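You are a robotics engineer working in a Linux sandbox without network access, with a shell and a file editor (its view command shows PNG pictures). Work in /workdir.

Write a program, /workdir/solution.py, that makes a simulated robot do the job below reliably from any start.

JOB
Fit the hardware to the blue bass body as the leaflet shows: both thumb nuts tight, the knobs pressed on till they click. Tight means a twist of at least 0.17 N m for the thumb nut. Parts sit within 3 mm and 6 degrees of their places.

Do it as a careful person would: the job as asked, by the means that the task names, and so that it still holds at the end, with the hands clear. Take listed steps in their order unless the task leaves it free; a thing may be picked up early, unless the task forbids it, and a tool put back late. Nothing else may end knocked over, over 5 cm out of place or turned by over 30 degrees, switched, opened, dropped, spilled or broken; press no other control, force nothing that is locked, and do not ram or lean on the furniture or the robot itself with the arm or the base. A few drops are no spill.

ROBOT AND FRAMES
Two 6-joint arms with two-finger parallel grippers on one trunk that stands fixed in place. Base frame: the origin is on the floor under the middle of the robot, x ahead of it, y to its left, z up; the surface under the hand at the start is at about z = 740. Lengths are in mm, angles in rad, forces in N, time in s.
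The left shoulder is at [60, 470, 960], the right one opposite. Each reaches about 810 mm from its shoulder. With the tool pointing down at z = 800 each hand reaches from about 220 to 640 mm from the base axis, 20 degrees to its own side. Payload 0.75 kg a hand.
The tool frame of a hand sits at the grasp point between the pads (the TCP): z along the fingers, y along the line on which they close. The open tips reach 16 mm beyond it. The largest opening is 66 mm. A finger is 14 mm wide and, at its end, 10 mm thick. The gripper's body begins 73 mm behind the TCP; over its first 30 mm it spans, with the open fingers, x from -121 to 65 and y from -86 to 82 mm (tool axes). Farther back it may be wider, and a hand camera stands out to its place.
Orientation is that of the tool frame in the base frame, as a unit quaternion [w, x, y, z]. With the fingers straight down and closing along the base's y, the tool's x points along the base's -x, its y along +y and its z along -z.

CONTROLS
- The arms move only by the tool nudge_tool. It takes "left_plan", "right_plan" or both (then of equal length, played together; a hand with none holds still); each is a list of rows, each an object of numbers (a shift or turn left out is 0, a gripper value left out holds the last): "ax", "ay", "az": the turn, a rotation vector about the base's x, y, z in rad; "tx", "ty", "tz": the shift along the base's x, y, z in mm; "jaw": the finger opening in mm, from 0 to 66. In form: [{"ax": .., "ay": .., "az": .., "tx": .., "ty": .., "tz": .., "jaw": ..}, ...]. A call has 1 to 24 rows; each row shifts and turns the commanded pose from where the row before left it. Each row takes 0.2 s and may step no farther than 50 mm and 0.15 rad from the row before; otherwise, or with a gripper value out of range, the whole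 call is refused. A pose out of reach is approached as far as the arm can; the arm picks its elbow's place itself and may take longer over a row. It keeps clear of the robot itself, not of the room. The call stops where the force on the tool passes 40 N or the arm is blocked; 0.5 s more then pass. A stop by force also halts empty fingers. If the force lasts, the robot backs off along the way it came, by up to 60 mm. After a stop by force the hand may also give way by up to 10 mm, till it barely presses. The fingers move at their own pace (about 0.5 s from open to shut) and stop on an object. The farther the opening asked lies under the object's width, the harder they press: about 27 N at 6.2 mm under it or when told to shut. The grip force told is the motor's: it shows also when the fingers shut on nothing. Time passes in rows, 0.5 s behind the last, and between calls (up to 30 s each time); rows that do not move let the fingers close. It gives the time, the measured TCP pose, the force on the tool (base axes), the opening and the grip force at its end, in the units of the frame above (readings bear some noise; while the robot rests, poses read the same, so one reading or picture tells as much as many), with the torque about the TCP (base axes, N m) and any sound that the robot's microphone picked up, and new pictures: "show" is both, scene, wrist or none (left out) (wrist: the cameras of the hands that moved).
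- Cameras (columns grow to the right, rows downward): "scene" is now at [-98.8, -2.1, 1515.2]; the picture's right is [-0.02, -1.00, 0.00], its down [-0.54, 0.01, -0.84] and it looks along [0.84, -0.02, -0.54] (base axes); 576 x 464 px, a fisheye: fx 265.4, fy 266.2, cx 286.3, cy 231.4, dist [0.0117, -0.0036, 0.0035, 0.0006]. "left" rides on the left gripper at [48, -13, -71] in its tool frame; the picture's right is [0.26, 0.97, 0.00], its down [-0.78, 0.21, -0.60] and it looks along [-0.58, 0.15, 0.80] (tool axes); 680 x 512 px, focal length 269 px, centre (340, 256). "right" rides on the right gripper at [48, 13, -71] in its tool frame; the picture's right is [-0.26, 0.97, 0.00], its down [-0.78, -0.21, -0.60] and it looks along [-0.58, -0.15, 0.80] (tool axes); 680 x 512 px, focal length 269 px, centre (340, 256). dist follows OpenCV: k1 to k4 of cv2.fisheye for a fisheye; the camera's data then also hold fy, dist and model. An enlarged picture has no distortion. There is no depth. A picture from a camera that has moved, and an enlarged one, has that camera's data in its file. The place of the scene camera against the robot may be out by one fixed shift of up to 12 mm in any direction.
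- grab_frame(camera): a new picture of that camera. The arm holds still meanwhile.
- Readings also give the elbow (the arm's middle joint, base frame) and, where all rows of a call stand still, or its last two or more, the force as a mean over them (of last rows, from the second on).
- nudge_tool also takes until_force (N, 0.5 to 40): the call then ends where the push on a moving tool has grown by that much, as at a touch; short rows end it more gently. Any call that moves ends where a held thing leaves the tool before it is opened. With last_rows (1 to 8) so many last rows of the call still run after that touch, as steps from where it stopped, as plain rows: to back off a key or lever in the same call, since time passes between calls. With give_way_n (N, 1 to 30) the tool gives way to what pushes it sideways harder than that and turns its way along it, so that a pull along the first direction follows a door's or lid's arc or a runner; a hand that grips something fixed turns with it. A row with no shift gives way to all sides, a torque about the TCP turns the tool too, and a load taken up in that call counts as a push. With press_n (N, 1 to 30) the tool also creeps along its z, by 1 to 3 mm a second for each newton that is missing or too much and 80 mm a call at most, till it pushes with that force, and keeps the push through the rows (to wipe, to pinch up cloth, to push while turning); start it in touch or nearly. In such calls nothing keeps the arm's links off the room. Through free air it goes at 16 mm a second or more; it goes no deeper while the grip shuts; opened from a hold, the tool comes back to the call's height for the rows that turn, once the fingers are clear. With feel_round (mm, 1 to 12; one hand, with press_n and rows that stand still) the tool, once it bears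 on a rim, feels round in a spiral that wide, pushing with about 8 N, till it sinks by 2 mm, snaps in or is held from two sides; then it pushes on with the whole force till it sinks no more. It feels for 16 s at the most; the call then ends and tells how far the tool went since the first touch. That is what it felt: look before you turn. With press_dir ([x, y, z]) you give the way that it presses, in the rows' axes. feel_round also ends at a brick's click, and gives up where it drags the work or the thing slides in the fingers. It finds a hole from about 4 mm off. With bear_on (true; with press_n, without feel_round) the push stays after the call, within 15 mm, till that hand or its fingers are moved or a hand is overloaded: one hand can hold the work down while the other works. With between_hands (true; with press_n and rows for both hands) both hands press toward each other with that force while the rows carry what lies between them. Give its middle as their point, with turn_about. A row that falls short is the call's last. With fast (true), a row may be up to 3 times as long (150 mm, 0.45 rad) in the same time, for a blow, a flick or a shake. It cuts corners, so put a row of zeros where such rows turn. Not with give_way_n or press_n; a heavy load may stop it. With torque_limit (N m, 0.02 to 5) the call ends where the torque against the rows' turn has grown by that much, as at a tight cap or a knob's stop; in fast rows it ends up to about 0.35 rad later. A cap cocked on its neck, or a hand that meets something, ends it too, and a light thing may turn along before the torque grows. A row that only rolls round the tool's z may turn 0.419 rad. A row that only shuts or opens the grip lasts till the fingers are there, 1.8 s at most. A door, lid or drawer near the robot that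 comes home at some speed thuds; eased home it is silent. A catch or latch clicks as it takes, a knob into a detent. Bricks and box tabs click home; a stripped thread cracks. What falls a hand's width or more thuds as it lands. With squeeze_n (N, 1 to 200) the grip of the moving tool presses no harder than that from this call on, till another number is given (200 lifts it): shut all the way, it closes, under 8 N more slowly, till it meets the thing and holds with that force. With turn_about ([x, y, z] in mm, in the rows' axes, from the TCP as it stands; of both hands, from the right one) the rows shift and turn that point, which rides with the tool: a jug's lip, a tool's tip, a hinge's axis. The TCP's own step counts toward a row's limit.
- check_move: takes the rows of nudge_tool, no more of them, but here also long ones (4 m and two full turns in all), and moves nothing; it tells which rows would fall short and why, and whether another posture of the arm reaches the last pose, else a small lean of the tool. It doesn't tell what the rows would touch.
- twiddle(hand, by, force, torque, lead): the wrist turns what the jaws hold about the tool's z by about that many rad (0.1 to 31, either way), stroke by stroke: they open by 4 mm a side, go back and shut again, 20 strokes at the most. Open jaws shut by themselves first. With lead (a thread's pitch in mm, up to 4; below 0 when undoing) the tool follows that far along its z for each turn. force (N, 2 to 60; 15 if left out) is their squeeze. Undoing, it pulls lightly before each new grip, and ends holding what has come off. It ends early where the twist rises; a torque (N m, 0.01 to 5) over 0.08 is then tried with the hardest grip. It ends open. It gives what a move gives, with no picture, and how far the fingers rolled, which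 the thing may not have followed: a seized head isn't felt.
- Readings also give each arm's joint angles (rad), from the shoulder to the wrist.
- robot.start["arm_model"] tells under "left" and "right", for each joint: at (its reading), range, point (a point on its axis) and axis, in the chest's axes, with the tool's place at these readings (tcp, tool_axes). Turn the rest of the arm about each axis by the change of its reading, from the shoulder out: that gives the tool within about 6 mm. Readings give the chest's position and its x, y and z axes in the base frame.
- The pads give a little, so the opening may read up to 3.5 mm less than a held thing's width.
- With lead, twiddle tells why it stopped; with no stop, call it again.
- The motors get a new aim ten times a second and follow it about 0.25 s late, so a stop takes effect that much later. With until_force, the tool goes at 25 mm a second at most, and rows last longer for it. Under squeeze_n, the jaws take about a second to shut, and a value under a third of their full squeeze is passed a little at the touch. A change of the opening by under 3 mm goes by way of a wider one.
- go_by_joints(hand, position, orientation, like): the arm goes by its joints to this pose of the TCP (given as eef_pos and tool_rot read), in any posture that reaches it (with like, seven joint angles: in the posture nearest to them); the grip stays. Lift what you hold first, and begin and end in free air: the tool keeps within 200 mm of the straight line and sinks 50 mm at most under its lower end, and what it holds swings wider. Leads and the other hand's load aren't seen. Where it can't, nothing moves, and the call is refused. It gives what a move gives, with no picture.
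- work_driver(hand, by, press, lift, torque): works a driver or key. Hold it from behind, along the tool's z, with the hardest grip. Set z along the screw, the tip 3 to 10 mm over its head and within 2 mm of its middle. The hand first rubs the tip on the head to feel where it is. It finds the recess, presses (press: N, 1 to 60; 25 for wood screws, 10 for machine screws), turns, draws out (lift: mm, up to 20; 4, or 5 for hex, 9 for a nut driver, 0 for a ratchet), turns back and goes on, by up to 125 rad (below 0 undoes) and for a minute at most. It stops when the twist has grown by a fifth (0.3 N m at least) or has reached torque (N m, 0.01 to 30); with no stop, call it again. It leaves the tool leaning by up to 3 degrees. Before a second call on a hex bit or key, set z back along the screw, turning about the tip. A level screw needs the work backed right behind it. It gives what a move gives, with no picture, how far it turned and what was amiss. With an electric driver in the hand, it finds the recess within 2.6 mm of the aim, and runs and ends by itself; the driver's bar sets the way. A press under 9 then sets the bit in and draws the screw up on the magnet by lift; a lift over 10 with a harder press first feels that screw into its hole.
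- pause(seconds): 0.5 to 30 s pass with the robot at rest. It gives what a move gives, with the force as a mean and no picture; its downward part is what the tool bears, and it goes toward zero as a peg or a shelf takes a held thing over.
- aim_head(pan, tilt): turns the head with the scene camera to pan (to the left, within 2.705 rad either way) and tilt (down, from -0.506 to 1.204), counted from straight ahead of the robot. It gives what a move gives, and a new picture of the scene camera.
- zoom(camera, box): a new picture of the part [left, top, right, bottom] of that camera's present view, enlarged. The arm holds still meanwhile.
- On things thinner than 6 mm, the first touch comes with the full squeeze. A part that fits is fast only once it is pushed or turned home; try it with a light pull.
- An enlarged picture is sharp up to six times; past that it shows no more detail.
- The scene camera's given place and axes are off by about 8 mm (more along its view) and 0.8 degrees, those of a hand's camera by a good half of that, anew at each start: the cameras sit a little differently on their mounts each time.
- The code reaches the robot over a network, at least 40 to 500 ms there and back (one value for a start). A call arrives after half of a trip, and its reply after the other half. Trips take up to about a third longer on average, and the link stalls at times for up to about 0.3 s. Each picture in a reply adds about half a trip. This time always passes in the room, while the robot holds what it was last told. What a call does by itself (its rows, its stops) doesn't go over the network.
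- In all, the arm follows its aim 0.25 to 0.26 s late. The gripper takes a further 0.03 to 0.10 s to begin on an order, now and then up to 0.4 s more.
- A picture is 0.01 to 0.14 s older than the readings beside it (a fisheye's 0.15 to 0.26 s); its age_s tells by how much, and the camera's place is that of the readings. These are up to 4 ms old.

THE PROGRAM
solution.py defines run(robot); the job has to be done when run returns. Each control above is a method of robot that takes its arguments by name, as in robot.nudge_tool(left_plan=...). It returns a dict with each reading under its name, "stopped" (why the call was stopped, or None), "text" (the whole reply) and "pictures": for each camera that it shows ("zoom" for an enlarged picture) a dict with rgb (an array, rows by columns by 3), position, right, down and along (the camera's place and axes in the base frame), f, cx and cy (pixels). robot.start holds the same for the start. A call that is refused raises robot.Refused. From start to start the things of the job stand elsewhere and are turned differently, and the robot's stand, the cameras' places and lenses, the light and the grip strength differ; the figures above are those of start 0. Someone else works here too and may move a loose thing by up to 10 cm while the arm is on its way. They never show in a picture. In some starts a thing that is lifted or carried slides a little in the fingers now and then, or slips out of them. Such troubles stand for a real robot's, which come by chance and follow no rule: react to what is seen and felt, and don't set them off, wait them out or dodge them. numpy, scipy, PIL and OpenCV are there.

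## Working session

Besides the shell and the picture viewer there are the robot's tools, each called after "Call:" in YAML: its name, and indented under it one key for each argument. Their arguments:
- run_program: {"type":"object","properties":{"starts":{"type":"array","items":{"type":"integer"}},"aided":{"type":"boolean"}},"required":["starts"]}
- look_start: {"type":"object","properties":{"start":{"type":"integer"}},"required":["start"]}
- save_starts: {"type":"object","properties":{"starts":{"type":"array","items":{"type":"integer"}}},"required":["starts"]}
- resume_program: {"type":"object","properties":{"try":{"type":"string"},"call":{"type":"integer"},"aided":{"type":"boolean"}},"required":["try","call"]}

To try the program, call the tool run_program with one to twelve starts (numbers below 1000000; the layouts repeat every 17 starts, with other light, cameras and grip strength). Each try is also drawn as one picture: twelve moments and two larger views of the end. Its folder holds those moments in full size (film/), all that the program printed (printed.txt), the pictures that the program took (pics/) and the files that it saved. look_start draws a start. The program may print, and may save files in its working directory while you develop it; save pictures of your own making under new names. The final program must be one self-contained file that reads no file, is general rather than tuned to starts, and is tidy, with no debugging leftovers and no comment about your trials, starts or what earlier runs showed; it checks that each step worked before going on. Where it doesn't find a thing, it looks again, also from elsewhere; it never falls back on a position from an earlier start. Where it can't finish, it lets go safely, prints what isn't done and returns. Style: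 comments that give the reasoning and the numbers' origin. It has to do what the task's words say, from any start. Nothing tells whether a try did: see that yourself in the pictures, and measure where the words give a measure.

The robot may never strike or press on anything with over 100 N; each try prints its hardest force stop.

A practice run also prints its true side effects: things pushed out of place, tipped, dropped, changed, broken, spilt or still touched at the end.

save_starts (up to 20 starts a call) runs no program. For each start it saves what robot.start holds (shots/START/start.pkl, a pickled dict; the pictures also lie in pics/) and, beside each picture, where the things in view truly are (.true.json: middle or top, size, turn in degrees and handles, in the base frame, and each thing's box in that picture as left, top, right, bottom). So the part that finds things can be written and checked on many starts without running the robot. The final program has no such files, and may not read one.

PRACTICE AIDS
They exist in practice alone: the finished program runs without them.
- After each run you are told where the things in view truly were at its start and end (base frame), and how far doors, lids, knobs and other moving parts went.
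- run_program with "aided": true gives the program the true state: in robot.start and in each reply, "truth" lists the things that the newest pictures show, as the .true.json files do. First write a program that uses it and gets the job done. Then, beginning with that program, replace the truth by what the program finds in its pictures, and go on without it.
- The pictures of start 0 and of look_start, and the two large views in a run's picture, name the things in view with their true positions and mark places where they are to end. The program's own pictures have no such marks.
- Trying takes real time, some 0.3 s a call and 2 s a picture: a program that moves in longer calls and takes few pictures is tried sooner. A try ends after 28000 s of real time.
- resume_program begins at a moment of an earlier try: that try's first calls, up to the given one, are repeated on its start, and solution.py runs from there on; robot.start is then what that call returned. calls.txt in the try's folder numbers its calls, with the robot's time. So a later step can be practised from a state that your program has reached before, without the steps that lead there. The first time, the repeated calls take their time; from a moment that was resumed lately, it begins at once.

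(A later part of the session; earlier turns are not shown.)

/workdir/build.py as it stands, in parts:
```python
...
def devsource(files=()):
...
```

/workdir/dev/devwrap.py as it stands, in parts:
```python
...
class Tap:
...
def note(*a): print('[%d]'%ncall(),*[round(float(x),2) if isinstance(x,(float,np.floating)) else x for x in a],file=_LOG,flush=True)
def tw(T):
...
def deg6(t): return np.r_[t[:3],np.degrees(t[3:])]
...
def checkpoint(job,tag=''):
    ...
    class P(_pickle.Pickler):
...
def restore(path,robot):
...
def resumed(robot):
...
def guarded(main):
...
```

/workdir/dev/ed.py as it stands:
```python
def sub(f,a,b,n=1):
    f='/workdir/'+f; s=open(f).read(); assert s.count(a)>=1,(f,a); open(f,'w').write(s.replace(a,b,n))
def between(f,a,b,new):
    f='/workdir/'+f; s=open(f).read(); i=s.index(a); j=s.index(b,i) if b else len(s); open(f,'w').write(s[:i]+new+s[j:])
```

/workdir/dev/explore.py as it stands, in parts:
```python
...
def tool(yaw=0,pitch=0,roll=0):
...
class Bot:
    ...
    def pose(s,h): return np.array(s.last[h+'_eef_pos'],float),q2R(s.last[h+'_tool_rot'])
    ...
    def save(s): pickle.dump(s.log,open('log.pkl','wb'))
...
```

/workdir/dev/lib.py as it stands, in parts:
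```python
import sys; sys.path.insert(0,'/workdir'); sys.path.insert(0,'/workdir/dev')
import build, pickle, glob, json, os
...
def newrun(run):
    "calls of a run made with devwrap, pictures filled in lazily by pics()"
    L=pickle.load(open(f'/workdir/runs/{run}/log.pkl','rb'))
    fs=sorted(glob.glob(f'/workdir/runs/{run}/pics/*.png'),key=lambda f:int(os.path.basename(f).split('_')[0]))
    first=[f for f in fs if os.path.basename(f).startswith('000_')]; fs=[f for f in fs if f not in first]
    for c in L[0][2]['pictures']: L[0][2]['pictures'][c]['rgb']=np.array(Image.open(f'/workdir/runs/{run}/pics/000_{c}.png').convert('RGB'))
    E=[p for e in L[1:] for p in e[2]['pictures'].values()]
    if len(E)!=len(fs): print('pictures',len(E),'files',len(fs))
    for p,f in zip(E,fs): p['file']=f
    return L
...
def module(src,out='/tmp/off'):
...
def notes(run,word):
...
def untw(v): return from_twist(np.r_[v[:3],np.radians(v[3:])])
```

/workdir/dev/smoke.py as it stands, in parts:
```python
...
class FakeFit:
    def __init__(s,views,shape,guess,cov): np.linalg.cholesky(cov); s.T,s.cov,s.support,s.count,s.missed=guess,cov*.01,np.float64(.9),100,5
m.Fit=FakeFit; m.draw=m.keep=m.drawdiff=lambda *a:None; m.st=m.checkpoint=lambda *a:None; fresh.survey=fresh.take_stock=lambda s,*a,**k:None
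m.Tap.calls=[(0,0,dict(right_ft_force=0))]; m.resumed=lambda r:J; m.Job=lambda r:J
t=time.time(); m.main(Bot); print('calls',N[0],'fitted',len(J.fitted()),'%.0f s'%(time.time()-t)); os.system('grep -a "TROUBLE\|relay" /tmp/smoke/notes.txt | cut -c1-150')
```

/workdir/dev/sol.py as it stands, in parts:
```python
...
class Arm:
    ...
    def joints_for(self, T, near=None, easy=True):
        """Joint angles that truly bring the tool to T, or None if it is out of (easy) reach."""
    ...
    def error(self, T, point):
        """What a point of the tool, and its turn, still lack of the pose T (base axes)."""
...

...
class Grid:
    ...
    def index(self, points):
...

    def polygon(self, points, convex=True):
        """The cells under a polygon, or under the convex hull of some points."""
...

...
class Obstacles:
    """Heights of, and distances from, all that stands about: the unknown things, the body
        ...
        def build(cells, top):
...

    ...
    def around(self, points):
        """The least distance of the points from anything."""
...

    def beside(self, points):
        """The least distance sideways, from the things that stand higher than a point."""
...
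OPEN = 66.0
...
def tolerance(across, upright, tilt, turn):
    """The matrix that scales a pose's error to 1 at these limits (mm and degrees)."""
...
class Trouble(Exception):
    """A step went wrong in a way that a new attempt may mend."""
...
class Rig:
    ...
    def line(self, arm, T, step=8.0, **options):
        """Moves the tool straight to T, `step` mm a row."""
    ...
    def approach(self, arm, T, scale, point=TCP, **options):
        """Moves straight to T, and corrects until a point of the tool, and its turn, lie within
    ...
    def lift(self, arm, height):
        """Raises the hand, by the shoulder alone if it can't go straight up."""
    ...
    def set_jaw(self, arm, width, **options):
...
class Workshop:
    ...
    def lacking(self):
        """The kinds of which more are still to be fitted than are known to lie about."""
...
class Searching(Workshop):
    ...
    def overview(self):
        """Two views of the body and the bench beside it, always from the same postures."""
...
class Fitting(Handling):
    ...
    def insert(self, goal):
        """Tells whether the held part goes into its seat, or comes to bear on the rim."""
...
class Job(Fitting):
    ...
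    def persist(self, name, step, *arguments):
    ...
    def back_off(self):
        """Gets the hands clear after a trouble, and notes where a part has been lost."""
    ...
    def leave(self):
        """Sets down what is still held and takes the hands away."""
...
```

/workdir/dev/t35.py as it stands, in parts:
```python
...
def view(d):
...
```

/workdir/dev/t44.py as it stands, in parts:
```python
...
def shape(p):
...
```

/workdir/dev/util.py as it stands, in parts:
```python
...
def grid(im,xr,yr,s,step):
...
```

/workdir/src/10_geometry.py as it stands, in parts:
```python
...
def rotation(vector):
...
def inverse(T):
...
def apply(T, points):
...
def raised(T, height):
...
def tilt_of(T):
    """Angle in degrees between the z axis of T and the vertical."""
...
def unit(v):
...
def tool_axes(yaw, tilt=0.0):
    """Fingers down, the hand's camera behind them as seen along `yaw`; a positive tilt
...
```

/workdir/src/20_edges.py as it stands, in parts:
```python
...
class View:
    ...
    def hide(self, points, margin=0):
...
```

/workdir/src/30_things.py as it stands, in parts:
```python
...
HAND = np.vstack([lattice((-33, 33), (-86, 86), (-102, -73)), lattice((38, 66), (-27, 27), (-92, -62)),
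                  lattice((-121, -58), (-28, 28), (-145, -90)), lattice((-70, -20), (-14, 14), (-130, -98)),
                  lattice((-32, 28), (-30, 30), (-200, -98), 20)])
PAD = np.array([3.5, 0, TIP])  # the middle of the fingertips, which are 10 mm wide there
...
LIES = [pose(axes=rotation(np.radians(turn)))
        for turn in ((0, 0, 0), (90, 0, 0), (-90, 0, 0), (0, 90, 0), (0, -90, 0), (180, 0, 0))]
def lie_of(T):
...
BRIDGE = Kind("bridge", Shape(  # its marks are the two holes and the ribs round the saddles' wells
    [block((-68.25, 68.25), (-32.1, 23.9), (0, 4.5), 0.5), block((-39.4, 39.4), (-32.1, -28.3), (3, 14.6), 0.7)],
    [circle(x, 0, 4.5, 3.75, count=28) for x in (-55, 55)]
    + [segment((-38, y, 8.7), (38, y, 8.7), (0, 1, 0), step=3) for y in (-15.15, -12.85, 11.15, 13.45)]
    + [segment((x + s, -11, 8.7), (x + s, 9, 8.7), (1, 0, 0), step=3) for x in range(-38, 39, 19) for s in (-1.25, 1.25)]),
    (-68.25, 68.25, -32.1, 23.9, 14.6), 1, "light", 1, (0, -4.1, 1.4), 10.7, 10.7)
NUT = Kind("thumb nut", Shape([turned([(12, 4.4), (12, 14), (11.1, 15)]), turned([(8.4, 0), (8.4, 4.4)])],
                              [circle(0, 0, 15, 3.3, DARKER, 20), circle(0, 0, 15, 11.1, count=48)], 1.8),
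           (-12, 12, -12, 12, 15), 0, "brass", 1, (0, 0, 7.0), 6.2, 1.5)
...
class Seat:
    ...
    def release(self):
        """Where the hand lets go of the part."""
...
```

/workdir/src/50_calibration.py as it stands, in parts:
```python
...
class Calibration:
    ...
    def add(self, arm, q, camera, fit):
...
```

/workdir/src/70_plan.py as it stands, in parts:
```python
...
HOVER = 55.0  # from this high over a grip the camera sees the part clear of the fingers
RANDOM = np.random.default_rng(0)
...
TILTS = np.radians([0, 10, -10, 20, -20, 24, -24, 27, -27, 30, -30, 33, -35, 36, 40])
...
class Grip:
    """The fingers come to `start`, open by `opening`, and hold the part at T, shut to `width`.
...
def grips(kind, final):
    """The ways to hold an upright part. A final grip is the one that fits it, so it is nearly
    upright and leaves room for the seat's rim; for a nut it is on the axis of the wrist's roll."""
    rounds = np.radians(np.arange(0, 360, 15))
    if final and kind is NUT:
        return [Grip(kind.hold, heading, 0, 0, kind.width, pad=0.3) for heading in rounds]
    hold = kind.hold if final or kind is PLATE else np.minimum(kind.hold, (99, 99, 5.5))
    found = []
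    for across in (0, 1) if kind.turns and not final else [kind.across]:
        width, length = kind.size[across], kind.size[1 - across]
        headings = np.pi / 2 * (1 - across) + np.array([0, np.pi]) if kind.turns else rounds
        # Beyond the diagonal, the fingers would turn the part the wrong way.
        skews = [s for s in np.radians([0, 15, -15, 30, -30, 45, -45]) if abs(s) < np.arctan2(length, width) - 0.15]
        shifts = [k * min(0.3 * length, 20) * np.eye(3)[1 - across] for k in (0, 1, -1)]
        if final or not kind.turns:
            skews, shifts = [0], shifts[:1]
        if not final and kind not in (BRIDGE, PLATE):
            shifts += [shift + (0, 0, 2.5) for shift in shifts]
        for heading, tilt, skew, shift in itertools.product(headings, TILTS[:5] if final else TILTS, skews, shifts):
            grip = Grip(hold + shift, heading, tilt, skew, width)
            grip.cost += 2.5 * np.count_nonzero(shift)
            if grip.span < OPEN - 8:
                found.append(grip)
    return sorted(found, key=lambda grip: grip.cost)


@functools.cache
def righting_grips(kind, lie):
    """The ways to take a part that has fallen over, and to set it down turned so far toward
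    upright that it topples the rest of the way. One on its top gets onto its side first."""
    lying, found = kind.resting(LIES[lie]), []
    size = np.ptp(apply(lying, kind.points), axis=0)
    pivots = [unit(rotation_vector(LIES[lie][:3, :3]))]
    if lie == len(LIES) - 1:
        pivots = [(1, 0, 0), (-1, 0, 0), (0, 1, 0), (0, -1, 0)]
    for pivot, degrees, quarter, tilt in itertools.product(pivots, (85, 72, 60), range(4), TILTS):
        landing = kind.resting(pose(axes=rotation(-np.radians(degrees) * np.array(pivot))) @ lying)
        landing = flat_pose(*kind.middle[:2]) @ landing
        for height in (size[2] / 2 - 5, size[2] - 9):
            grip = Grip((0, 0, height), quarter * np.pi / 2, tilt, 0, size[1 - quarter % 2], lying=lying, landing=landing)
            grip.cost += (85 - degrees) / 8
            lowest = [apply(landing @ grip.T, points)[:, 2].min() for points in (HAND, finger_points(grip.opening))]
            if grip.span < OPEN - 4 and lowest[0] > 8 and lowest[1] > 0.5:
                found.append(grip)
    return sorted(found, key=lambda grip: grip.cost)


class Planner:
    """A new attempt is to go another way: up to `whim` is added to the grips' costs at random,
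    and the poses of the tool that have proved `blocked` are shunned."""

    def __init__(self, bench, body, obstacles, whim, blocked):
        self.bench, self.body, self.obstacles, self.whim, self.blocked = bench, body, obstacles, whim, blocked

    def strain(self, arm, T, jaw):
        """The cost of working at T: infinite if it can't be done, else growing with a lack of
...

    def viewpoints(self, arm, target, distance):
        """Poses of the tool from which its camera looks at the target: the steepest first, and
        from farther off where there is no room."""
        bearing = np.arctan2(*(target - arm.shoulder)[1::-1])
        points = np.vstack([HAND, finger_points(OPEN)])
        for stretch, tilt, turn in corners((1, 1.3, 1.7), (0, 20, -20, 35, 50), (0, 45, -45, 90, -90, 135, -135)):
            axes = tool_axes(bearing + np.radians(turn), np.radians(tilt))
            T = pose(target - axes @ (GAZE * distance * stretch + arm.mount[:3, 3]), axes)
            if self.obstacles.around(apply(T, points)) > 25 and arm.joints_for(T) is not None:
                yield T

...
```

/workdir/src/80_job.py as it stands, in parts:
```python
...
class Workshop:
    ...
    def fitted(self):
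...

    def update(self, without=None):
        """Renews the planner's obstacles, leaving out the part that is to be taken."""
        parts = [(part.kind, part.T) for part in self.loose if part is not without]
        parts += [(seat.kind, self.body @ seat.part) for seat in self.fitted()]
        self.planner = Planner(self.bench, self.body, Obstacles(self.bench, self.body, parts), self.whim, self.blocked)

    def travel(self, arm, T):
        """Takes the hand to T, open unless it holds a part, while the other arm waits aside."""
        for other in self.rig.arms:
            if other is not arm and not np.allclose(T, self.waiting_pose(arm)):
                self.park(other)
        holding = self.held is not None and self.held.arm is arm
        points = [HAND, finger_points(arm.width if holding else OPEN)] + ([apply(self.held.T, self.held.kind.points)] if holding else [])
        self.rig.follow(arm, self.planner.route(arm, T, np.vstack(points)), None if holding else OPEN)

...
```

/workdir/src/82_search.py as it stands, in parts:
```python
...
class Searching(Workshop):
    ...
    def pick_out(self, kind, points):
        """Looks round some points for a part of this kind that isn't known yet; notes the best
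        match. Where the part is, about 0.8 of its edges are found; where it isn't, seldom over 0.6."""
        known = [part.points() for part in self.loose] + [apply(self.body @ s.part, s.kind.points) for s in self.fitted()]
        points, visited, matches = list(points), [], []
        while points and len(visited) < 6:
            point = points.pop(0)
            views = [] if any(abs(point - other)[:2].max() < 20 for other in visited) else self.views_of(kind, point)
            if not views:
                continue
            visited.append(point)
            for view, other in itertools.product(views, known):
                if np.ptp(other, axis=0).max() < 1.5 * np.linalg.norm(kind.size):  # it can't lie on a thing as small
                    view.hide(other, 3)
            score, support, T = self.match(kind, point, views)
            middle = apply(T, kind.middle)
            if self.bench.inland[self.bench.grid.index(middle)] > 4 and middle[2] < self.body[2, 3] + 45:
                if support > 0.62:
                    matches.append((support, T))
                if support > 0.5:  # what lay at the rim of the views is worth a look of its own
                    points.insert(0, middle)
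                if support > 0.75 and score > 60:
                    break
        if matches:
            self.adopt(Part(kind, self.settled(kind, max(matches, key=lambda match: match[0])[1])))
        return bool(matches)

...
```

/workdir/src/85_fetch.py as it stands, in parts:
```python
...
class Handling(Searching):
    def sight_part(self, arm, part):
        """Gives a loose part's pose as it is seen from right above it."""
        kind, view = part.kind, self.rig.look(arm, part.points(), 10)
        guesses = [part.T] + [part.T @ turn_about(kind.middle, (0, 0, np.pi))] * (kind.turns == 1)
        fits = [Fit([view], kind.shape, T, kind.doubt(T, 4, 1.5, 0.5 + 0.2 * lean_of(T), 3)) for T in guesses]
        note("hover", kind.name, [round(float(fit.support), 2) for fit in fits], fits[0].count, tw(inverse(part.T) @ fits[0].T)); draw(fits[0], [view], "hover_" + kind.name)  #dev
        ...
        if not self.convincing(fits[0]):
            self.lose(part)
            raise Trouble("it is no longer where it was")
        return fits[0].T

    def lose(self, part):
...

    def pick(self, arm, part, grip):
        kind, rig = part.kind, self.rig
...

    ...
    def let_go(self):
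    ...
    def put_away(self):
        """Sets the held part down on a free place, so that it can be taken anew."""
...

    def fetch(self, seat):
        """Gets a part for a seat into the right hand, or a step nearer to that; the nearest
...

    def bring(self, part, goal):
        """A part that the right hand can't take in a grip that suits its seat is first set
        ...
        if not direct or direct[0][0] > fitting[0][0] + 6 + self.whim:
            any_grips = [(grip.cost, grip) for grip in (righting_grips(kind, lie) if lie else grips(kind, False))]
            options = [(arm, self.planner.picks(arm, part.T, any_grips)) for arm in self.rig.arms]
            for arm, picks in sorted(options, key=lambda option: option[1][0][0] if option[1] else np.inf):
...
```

```bash
cd /workdir && cat > /tmp/e5.py <<'EOF'
import sys; sys.path.insert(0,'/workdir/dev')
from ed import *
sub('src/82_search.py','''        known = [part.points() for part in self.loose] + [apply(self.body @ s.part, s.kind.points) for s in self.fitted()]
''','''        known = [T for other, T in self.parts() if other is kind]
''')
sub('src/82_search.py','''            for view, other in itertools.product(views, known):
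                if np.ptp(other, axis=0).max() < 1.5 * np.linalg.norm(kind.size):  # it can't lie on a thing as small
                    view.hide(other, 3)
''','''            for view, T, piece in itertools.product(views, known, kind.shape.pieces):
                view.hide(apply(T, piece), 6)
''')
between('src/80_job.py','    def update(self, without=None):','    def travel(','''    def parts(self, without=None):
        """The kinds and poses of the parts that are known to lie about or on the body."""
        loose = [(part.kind, part.T) for part in self.loose if part is not without]
        return loose + [(seat.kind, self.body @ seat.part) for seat in self.fitted()]

    def update(self, without=None):
        """Renews the planner's obstacles, leaving out the part that is to be taken."""
        obstacles = Obstacles(self.bench, self.body, self.parts(without))
        self.planner = Planner(self.bench, self.body, obstacles, self.whim, self.blocked)

''')
# high grips
sub('src/70_plan.py','''            shifts += [shift + (0, 0, 2.5) for shift in shifts]
''','''            shifts += [shift + (0, 0, 2.5) for shift in shifts] + [np.array([0, 0, kind.size[2] - 2.5 - hold[2]])]
''')
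sub('src/70_plan.py','''            grip.cost += 2.5 * np.count_nonzero(shift)
''','''            grip.cost += 2.5 * np.count_nonzero(shift[:2]) + shift[2]
''')
sub('src/70_plan.py','''    upright that it topples the rest of the way. One on its top gets onto its side first."""''','''    upright that it topples the rest of the way. One on its top gets onto its side first.
    Where there is no room for that, it is only moved, if need be by its very top."""''')
sub('src/70_plan.py','(85, 72, 60), range(4)','(85, 72, 60, 0), range(4)')
sub('src/70_plan.py','for height in (size[2] / 2 - 5, size[2] - 9):','for height in (size[2] / 2 - 5, size[2] - (9 if degrees else 2.5)):')
sub('src/70_plan.py','''    def viewpoints(self''','''    def shoves(self, arm, kind, P):
        """The ways to push a part at P along one of its sides with the edges of both fingers,
        each as cost, the tool's first pose in the part's frame, the opening and the shift."""
        points, middle = apply(P, kind.points), apply(P, kind.middle)
        core = points - 5 * unit((points - middle) * (1, 1, 0)) + (0, 0, 3)  # it may graze what it lies against
        side = P[:2, np.argmin(abs(P[2, :3]))]
        for heading in np.arctan2(side[1], side[0]) + np.radians(range(0, 360, 90 if kind.turns else 30)):
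            ahead, across, _ = rotation((0, 0, heading)).T
            opening = min(36, 0.4 * np.ptp(points @ across))
            tip = middle + ahead * (((points - middle) @ ahead).min() - 13)
            tip[2] = points[:, 2].min() + min(kind.hold[2], 3)
            starts = [pose(tip + (0, 0, 5 * abs(np.sin(tilt))) - axes @ PAD, axes) for tilt in TILTS[:5]
                      for axes in (tool_axes(heading, tilt), tool_axes(heading + np.pi, tilt))]
            for shift in np.outer((20, 40, 60, 80), ahead):
                if self.obstacles.beside(core + shift) == 0 or self.bench.inland[self.bench.grid.index(core + shift)].min() < 15:
                    break
                for T in starts:
                    cost = self.strain(arm, T, opening) + self.strain(arm, pose(shift + 8 * ahead) @ T, opening)
                    if cost < np.inf:
                        yield cost + tilt_of(T @ LIES[-1]) / 10, inverse(P) @ T, opening, shift + 8 * ahead

    def viewpoints(self''')
between('src/85_fetch.py','    def fetch(self, seat):','    def bring(','''    def shove(self, part):
        """Pushes a part that can't be gripped where it lies to where it can, or else farthest from there."""
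        kind, rig, options, ends = part.kind, self.rig, [], {}
        self.update(without=part)
        for arm in rig.arms:
            for cost, start, opening, shift in self.planner.shoves(arm, kind, part.T):
                if tuple(shift) not in ends:
                    picks = [self.planner.picks(hand, pose(shift) @ part.T, any_grips(kind, part.T)) for hand in rig.arms]
                    ends[tuple(shift)] = min([found[0][0] for found in picks if found] + [25 - np.linalg.norm(shift) / 10])
                cost += ends[tuple(shift)] + np.linalg.norm(shift) / 30 + self.whim * RANDOM.random()
                options.append((cost, arm, start, opening, shift))
        if not options:
            raise Trouble(f"the {kind.name} can be neither gripped nor pushed")
        _, arm, start, opening, shift = min(options, key=lambda option: option[0])
        note("shove", _, arm.side, shift, opening)  #dev
        T = self.reach_for(arm, part, start, opening)
        self.lose(part)
        self.last_seen = [part.middle() + shift]
        rig.line(arm, pose(shift) @ T, 4, free=False)
        rig.line(arm, pose(shift - 6 * unit(shift)) @ T, 4, free=False)
        rig.lift(arm, 40)

    def fetch(self, seat):
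        """Gets a part for a seat into the right hand, or a step nearer to that; the nearest
        comes first, since one that has gone astray may be in the way."""
        goal = self.body @ seat.release()
        part = min((part for part in self.loose if part.kind is seat.kind), key=lambda part: np.linalg.norm(part.middle() - goal[:3, 3]))
        if not self.bring(part, goal):
            self.shove(part)

''')
sub('src/85_fetch.py','''            any_grips = [(grip.cost, grip) for grip in (righting_grips(kind, lie) if lie else grips(kind, False))]
            options = [(arm, self.planner.picks(arm, part.T, any_grips)) for arm in self.rig.arms]''','''            options = [(arm, self.planner.picks(arm, part.T, any_grips(kind, part.T))) for arm in self.rig.arms]''')
sub('src/70_plan.py','''class Planner:''','''def any_grips(kind, T):
    """The grips by which a part at T can be moved, with their costs."""
    return [(grip.cost, grip) for grip in (righting_grips(kind, lie_of(T)) if lie_of(T) else grips(kind, False))]


class Planner:''')
between('src/85_fetch.py','    def pick(self, arm, part, grip):','        self.lose(part)\n        rig.set_jaw','''    def reach_for(self, arm, part, start, opening):
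        """Lowers the fingers to a pose in the part's frame, as the part is seen from above; gives that pose."""
        self.update()
        self.travel(arm, raised(part.T @ start, HOVER))
        T = self.sight_part(arm, part) @ start
        try:
            self.rig.approach(arm, raised(T, np.ptp(part.points()[:, 2])), tolerance(2, 5, 2, 2), step=15, jaw=opening)
            self.rig.approach(arm, T, tolerance(0.9, 1, 1, 1.2), PAD, step=5)
        except Blocked:
            self.blocked.append(T)
            raise
        note("grip at", deg6(arm.error(T, PAD)))  #dev
        return T

    def pick(self, arm, part, grip):
        kind, rig = part.kind, self.rig
        T = self.reach_for(arm, part, grip.start, grip.opening)
''')
sub('dev/lib.py',"""    for c in L[0][2]['pictures']: L[0][2]['pictures'][c]['rgb']=np.array(Image.open(f'/workdir/runs/{run}/pics/000_{c}.png').convert('RGB'))""","""    for c in L[0][2]['pictures']: L[0][2]['pictures'][c]['rgb']=np.zeros((512,680,3),np.uint8)""")
EOF
python3 /tmp/e5.py; sed -n 20,60p src/85_fetch.py
```

```text
        return fits[0].T

    def lose(self, part):
        self.loose.remove(part)
        self.last_seen = [part.middle()]

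    def reach_for(self, arm, part, start, opening):
        """Lowers the fingers to a pose in the part's frame, as the part is seen from above; gives that pose."""
        self.update()
        self.travel(arm, raised(part.T @ start, HOVER))
        T = self.sight_part(arm, part) @ start
        try:
            self.rig.approach(arm, raised(T, np.ptp(part.points()[:, 2])), tolerance(2, 5, 2, 2), step=15, jaw=opening)
            self.rig.approach(arm, T, tolerance(0.9, 1, 1, 1.2), PAD, step=5)
        except Blocked:
            self.blocked.append(T)
            raise
        note("grip at", deg6(arm.error(T, PAD)))  #dev
        return T

    def pick(self, arm, part, grip):
        kind, rig = part.kind, self.rig
        T = self.reach_for(arm, part, grip.start, grip.opening)
        self.lose(part)
        rig.set_jaw(arm, 0, squeeze_n=FULL)
        note("width", arm.width, arm.grip)  #dev
        if not grip.width - 3.5 < arm.width < grip.span + 2.5:
            raise Trouble(f"the fingers missed the {kind.name}")
        # Shutting squares and centres the part between the fingers, but doesn't move it along them.
        part.arm, part.grip, part.T = arm, grip, inverse(grip.T)
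        part.T[[0, 2], 3] += (inverse(arm.tool()) @ T)[[0, 2]] @ np.r_[PAD, 1] - PAD[[0, 2]]
        self.held = part
        self.update()
        rig.line(arm, raised(T, 35), 10)

    def gripping(self):
        return self.held is not None and self.held.arm.width > 0.6 * self.held.grip.width

    def check_hold(self):
        """Sees how the part lies in the fingers now, and tells whether that could be made out.
        It may have slid along the pads, or turned about the line between them."""
```

```bash
cd /workdir && cat > /tmp/e6.py <<'EOF'
import sys; sys.path.insert(0,'/workdir/dev')
from ed import *
between('src/85_fetch.py','        part = min((part for part in self.loose','    def bring(','''        parts = [part for part in self.loose if part.kind is seat.kind]
        parts.sort(key=lambda part: np.linalg.norm(part.middle() - goal[:3, 3]))
        if not any(self.bring(part, goal) for part in parts):
            self.shove(parts[0])

''')
EOF
python3 /tmp/e6.py
cat > dev/x14.py <<'EOF'
# forced drops: each listed seat has its part dropped once on the way
def main(robot):
    J=resumed(robot) or Job(robot); S=J.seats
    seed=int(abs(robot.start['left_eef_pos'][0]*10+robot.start['right_eef_pos'][1]*1000)); rng=np.random.default_rng(seed)
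    if J.bench is None: J.persist('bench',J.prepare); note("lacking",[k.name for k in J.lacking()]); J.todo=list(SETS[seed%len(SETS)]); J.dropped=set(); checkpoint(J,'surveyed')
    fit=Job.fit
    def dropping(self,seat):
        k=S.index(seat)
        if k in self.dropped: return fit(self,seat)
        self.dropped.add(k); arm=self.held.arm; T0=arm.tool(); goal=(self.body@seat.pose())[:3,3]
        for n in range(50):
            p=T0[:3,3]+(goal-T0[:3,3])*rng.uniform(.1,.95)+rng.normal(0,10,3); p[2]=self.body[2,3]+rng.uniform(45,70)+n
            a=rng.uniform(0,7); T=pose(p,rotation(np.r_[np.cos(a),np.sin(a),0]*rng.uniform(0,TILT.get(seat.kind.name,.4)))@T0[:3,:3])
            try:
                if arm.joints_for(T) is None or self.planner.obstacles.around(apply(T,np.vstack([HAND,apply(self.held.T,seat.kind.points)])))<15: continue
                self.travel(arm,T); break
            except Trouble: pass
        note('DROP',seat.kind.name,tw(arm.tool())[:3])
        self.rig.set_jaw(arm,OPEN); self.rig.set_jaw(arm,0); arm.width=min(arm.width,1)
        raise Trouble('dropped on purpose')
    Job.fit=dropping
    Job.tighten=lambda self,seat:setattr(seat,'part',seat.pose())
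    verify=Job.verify
    def loosely(self,seat,seen=None):
        if seat.kind is NUT: seat.part=raised(seat.pose(),4); note('RESULT nut skipped'); return self.update()
        return verify(self,seat,seen)
    Job.verify=loosely
    while J.todo:
        seat=S[J.todo[0]]; J.reference=[] if not J.last_seen else J.reference
        try:
            if seat.base is None or seat.base.part is not None: J.persist(seat.kind.name,J.complete,seat)
        except Trouble as t:
            note('GAVE UP',seat.kind.name); print('GAVE UP',seat.kind.name); J.last_seen=[]
            if J.held: J.let_go()
        J.todo.pop(0); checkpoint(J,'done '+seat.kind.name)
    J.leave()
Job.ATTEMPTS=5
TILT={'thumb nut':.9,'saddle':.9,'knob':.8,'thumb rest':.8,'battery':.8,'pickup':.6}
SETS=[(0,1,3,2,4),(7,9,11,12,13),(10,11,12,0,3,1)]
run=guarded(main)
EOF
cat > dev/t57.py <<'EOF'
# planning checks for lying parts and shoves, offline
from lib import *
import time
m=module(build.devsource([]))
J=m.restore(sorted(glob.glob('/workdir/runs/024_start70/ckpt/*.pkl'))[0],None)
K={k.name:k for k in vars(m).values() if isinstance(k,m.Kind)}
for p in J.loose: p.kind=K[p.kind.name]
print({k.name:[len(m.righting_grips(k,l)) for l in range(1,6)] for k in K.values()})
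part=next(p for p in J.loose if p.kind.name=='bridge'); sys.path.insert(0,'/workdir/dev')
c,l=notes('024_start70','direct bridge')[-1]; part.T=untw(np.array(l[l.index('[')+1:l.index(']')].split(),float)); print(l)
class Stop(Exception): pass
def rf(*a): raise Stop
J.reach_for=rf; m.note=print; t=time.time()
try: J.fetch(J.seats[0])
except Stop: pass
print(time.time()-t)
EOF
cd dev; python3 -W ignore t57.py; cd ..; python3 -W ignore dev/smoke.py 024_start66
```

```text
{'bridge': [60, 60, 213, 213, 424], 'thumb nut': [163, 163, 163, 163, 656], 'saddle': [161, 161, 163, 163, 650], 'pickup': [60, 60, 195, 195, 392], 'thumb rest': [161, 161, 168, 168, 684], 'battery': [164, 164, 167, 167, 680], 'control plate': [60, 60, 256, 256, 468], 'knob': [164, 164, 164, 164, 656]}
direct bridge [ 396.59 -385.22  738.45    0.      0.    -11.9 ] 0.0 None
direct bridge [ 396.59 -385.22  738.45    0.      0.    -11.9 ] 0.0 None
shove 23.133333333333333 right [-27.4    5.77   0.  ] 22.400000000000023
2.29707932472229
[0] relay right 9.2 6.53 [ 440.   -600.    739.07    0.      0.      0.  ] tilt 10.0 skew -15.0
[0] relay right 9.34 6.65 [ 440.   -600.    739.07    0.      0.    100.  ] tilt 33.0 skew 0.0
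[0] relay left 7.17 2.09 [280.    40.   739.07   0.     0.    40.  ] tilt 24.0 skew 0.0
[0] relay left 4.9 0.87 [280.     0.   739.07   0.     0.    80.  ] tilt 0.0 skew 0.0
[0] relay left 3.49 2.62 [ 420.      0.    739.07    0.      0.   -120.  ] tilt -30.0 skew 0.0
[0] relay left 2.08 1.75 [280.    60.   739.07   0.    -0.   180.  ] tilt -20.0 skew 0.0
[0] relay right 3.08 0.87 [ 440.   -600.    739.07    0.      0.   -120.  ] tilt -10.0 skew 0.0
pictures 278 files 0
All parts are fitted.
calls 513 fitted 15 91 s
```

```bash
cd /workdir/dev && cat >> t57.py <<'EOF'
J.update(without=part); ob=J.planner.obstacles; g=ob.grid
H=np.array([ob.levels[ob.distances[i,j]==0].max() for i in range(80,220) for j in range(170,340)]).reshape(140,170)-739
im=cv2.applyColorMap(np.clip(np.sqrt(np.maximum(H,0))*25,0,255).astype(np.uint8),cv2.COLORMAP_TURBO)[...,::-1].copy(); im[g.polygon(part.points())[80:220,170:340]]//=2; im[g.polygon(part.points())[80:220,170:340]]+=100
save(cv2.resize(im[::-1,::-1],None,fx=4,fy=4,interpolation=0))
print({(a.side,tuple(s.round())):round(c,1) for a in J.rig.arms for c,_,o,s in sorted(J.planner.shoves(a,part.kind,part.T),key=lambda x:-x[0])})
EOF
python3 -W ignore t57.py | tail -1 | sed 's/np.float64//g'
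```

```text
{('right', ((-86.0), (18.0), (0.0))): (7.7), ('right', ((-67.0), (14.0), (0.0))): (4.0), ('right', ((-27.0), (6.0), (0.0))): (0.0), ('right', ((-47.0), (10.0), (0.0))): (1.6)}
```

View /workdir/pics/m.png

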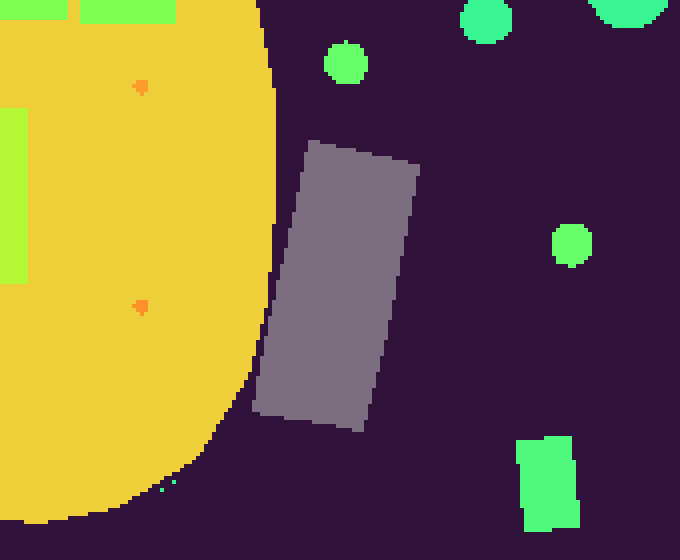

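```bash
cd /workdir && cat > /tmp/e7.py <<'EOF'
import sys; sys.path.insert(0,'/workdir/dev')
from ed import *
sub('src/70_plan.py','''                found.append(grip)
    return sorted(found, key=lambda grip: grip.cost)


@functools.cache
def righting''','''                found.append(grip)
    if kind is BRIDGE and not final:
        # Where it lies against something, the fingers still fit into its outer wells, round the ribs.
        for heading, tilt in itertools.product((np.pi / 2, -np.pi / 2), TILTS[:5]):
            grip = Grip((0, -0.85, 5), heading, tilt, 0, 40.5)
            grip.opening, grip.cost = 46.5, grip.cost + 8
            found.append(grip)
    return sorted(found, key=lambda grip: grip.cost)


@functools.cache
def righting''')
sub('src/70_plan.py','np.outer((20, 40, 60, 80), ahead)','np.outer(range(20, 121, 20), ahead)')
sub('src/85_fetch.py','[25 - np.linalg.norm(shift) / 10]','[35 - np.linalg.norm(shift) / 6]')
sub('dev/x14.py',"""        try:
            if seat.base is None""","""        try:
            part=next((p for p in J.loose if p.kind is seat.kind),None)
            if part and J.todo[0] in (0,7,9,3) and J.todo[0] not in J.dropped and not J.last_seen and not J.held:
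                J.reference=J.overview(); J.update(without=part); note('EXTRA',seat.kind.name)
                picks=J.planner.picks(J.rig.right,part.T,[(g.cost,g) for g in grips(BRIDGE,False) if g.width<45]) if seat.kind is BRIDGE and seed%4 else []
                if picks: J.pick(J.rig.right,part,picks[0][1]); J.put_away()
                else: J.shove(part)
        except Trouble as t: note('TROUBLE extra',t); J.back_off()
        try:
            if seat.base is None""")
EOF
python3 /tmp/e7.py; cd dev; python3 -W ignore t57.py 2>&1 | sed -n 2,5p | cut -c1-200; cd ..; python3 build.py dev dev/x14.py
```

```text
direct bridge [ 396.59 -385.22  738.45    0.      0.    -11.9 ] 0.0 None
direct bridge [ 396.59 -385.22  738.45    0.      0.    -11.9 ] 0.0 None
relay right 8.0 8.0 [ 456.45 -462.05  738.45    0.      0.    120.  ] tilt 0.0 skew 0.0
2.3336260318756104
2511 lines
```

```bash
cd /workdir && python3 - <<'EOF'
import sys; sys.path.insert(0,'dev')
from ed import *
sub('dev/x14.py',"if J.bench is None: J.persist('bench',J.prepare); note(","if J.bench is None: J.persist('bench',J.prepare)\n    if not hasattr(J,'todo'): note(")
EOF
timeout 550 python3 -W ignore dev/smoke.py 024_start66 dev/x14.py 2>&1 | tail -20; tail -5 /tmp/smoke/notes.txt | cut -c1-200
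```

```text
pictures 278 files 0
Traceback (most recent call last):
  File "/workdir/dev/smoke.py", line 34, in <module>
    t=time.time(); m.main(Bot); print('calls',N[0],'fitted',len(J.fitted()),'%.0f s'%(time.time()-t)); os.system('grep -a "TROUBLE\|relay" /tmp/smoke/notes.txt | cut -c1-150')
                   ~~~~~~^^^^^
  File "m.py", line 2470, in main
AttributeError: 'function' object has no attribute 'fit'
[0] lacking []
```

```bash
cd /workdir && sed -i 's/m.resumed=lambda r:J; m.Job=lambda r:J/m.resumed=lambda r:J; fresh.__new__=lambda c,*a:J; fresh.__init__=lambda *a:None/' dev/smoke.py && timeout 560 python3 -W ignore dev/smoke.py 024_start66 dev/x14.py 2>&1 | tail -20; tail -5 /tmp/smoke/notes.txt | cut -c1-200
```

```text
[0] width 39.4 0.2
[0] held control plate 0.9 100 [0. 0. 0. 0. 0. 0.] 39.4
[0] held control plate 0.9 100 [0. 0. 0. 0. 0. 0.] 39.4
[0] set down [0.  0.  1.5 0.  0.  0. ]
[0] changes []
```

```bash
cd /workdir && grep -a "TROUBLE\|DROP\|located\|shove\|EXTRA\|GAVE" /tmp/smoke/notes.txt | cut -c1-120 | head -40; python3 build.py dev dev/x14.py
```

```text
[0] DROP battery [ 542.16 -409.16  849.57]
[0] TROUBLE battery dropped on purpose
[0] located battery 300 15 lie 5 [ 485.72 -353.38  798.07  178.51  -23.15   -0.  ] [(285, 1), (285, 0), (285, 5)]
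[0] located battery 300 15 lie 5 [ 494.38 -345.61  798.07   98.81 -150.46   -0.  ] [(285, 1), (285, 0), (285, 5)]
[0] located battery 300 15 lie 5 [ 491.45 -325.61  798.07  109.34 -142.99   -0.  ] [(285, 1), (285, 0), (285, 5)]
[0] located battery 300 15 lie 5 [ 491.45 -325.61  798.07  109.34 -142.99   -0.  ] [(285, 1), (285, 0), (285, 5)]
[0] located battery 300 15 lie 5 [ 488.52 -325.61  798.07   98.81 -150.46   -0.  ] [(285, 1), (285, 0), (285, 5)]
[0] located battery 300 15 lie 5 [ 491.46 -325.61  798.07  109.34 -142.99   -0.  ] [(285, 1), (285, 0), (285, 5)]
[0] TROUBLE battery it doesn't come to lie where the right hand can take it
[0] located battery 300 15 lie 5 [ 491.46 -325.61  798.07  109.34 -142.99   -0.  ] [(285, 1), (285, 0), (285, 5)]
[0] located battery 300 15 lie 5 [ 491.45 -325.61  798.07  109.34 -142.99   -0.  ] [(285, 1), (285, 0), (285, 5)]
[0] located battery 300 15 lie 5 [ 491.45 -325.61  798.07  109.34 -142.99   -0.  ] [(285, 1), (285, 0), (285, 5)]
[0] located battery 300 15 lie 5 [ 386.   -674.    756.07  179.71  -10.3    -0.  ] [(285, 1), (285, 0), (285, 5)]
[0] located battery 300 15 lie 5 [ 366.   -674.    756.07  180.      0.      0.  ] [(285, 1), (285, 0), (285, 5)]
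[0] located battery 300 15 lie 5 [ 491.45 -345.61  798.07  109.34 -142.99   -0.  ] [(285, 1), (285, 0), (285, 5)]
[0] TROUBLE battery it doesn't come to lie where the right hand can take it
[0] located battery 300 15 lie 5 [ 494.38 -345.61  798.07   98.81 -150.46   -0.  ] [(285, 1), (285, 0), (285, 5)]
[0] located battery 300 15 lie 5 [ 491.45 -325.61  798.07  109.34 -142.99   -0.  ] [(285, 1), (285, 0), (285, 5)]
[0] located battery 300 15 lie 5 [ 514.38 -451.47  798.07   14.2  -179.44   -0.  ] [(285, 1), (285, 0), (285, 5)]
[0] located battery 300 15 lie 5 [ 488.52 -325.61  798.07  109.34 -142.99   -0.  ] [(285, 1), (285, 0), (285, 5)]
[0] located battery 300 15 lie 5 [ 491.45 -325.61  798.07  109.34 -142.99   -0.  ] [(285, 1), (285, 0), (285, 5)]
[0] located battery 300 15 lie 5 [ 494.38 -325.61  798.07  119.3  -134.78   -0.  ] [(285, 1), (285, 0), (285, 5)]
[0] TROUBLE battery it doesn't come to lie where the right hand can take it
[0] located battery 300 15 lie 5 [ 491.45 -325.61  798.07  109.34 -142.99   -0.  ] [(285, 1), (285, 0), (285, 5)]
[0] located battery 300 15 lie 5 [ 491.46 -325.61  798.07  109.34 -142.99   -0.  ] [(285, 1), (285, 0), (285, 5)]
[0] located battery 300 15 lie 5 [ 494.38 -345.61  798.07   98.81 -150.46   -0.  ] [(285, 1), (285, 0), (285, 5)]
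[0] located battery 300 15 lie 5 [ 491.45 -325.61  798.07  109.34 -142.99   -0.  ] [(285, 1), (285, 0), (285, 5)]
[0] located battery 300 15 lie 5 [ 491.45 -325.61  798.07  109.34 -142.99   -0.  ] [(285, 1), (285, 0), (285, 5)]
[0] located battery 300 15 lie 5 [ 366.   -674.    756.07  107.25  144.56    0.  ] [(285, 1), (285, 0), (285, 5)]
[0] TROUBLE battery it doesn't come to lie where the right hand can take it
[0] GAVE UP battery
[0] DROP control plate [ 535.37 -551.99  827.51]
[0] TROUBLE control plate dropped on purpose
[0] located control plate 300 15 lie 5 [ 456.06 -492.21  770.07  174.97  -42.26   -0.  ] [(285, 1), (285, 0), (285, 5)]
[0] located control plate 300 15 lie 5 [ 440.7  -531.11  770.07  172.8   -50.41   -0.  ] [(285, 1), (285, 0), (285, 5)]
[0] located control plate 300 15 lie 5 [ 440.7  -531.11  770.07  172.8   -50.41   -0.  ] [(285, 1), (285, 0), (285, 5)]
[0] located control plate 300 15 lie 5 [ 440.7  -531.11  770.07  172.8   -50.41   -0.  ] [(285, 1), (285, 0), (285, 5)]
[0] located control plate 300 15 lie 5 [ 440.7  -531.11  770.07  172.8   -50.41   -0.  ] [(285, 1), (285, 0), (285, 5)]
[0] located control plate 300 15 lie 5 [ 440.7  -531.11  770.07  172.8   -50.41   -0.  ] [(285, 1), (285, 0), (285, 5)]
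[0] TROUBLE control plate it doesn't come to lie where the right hand can take it
2512 lines
```

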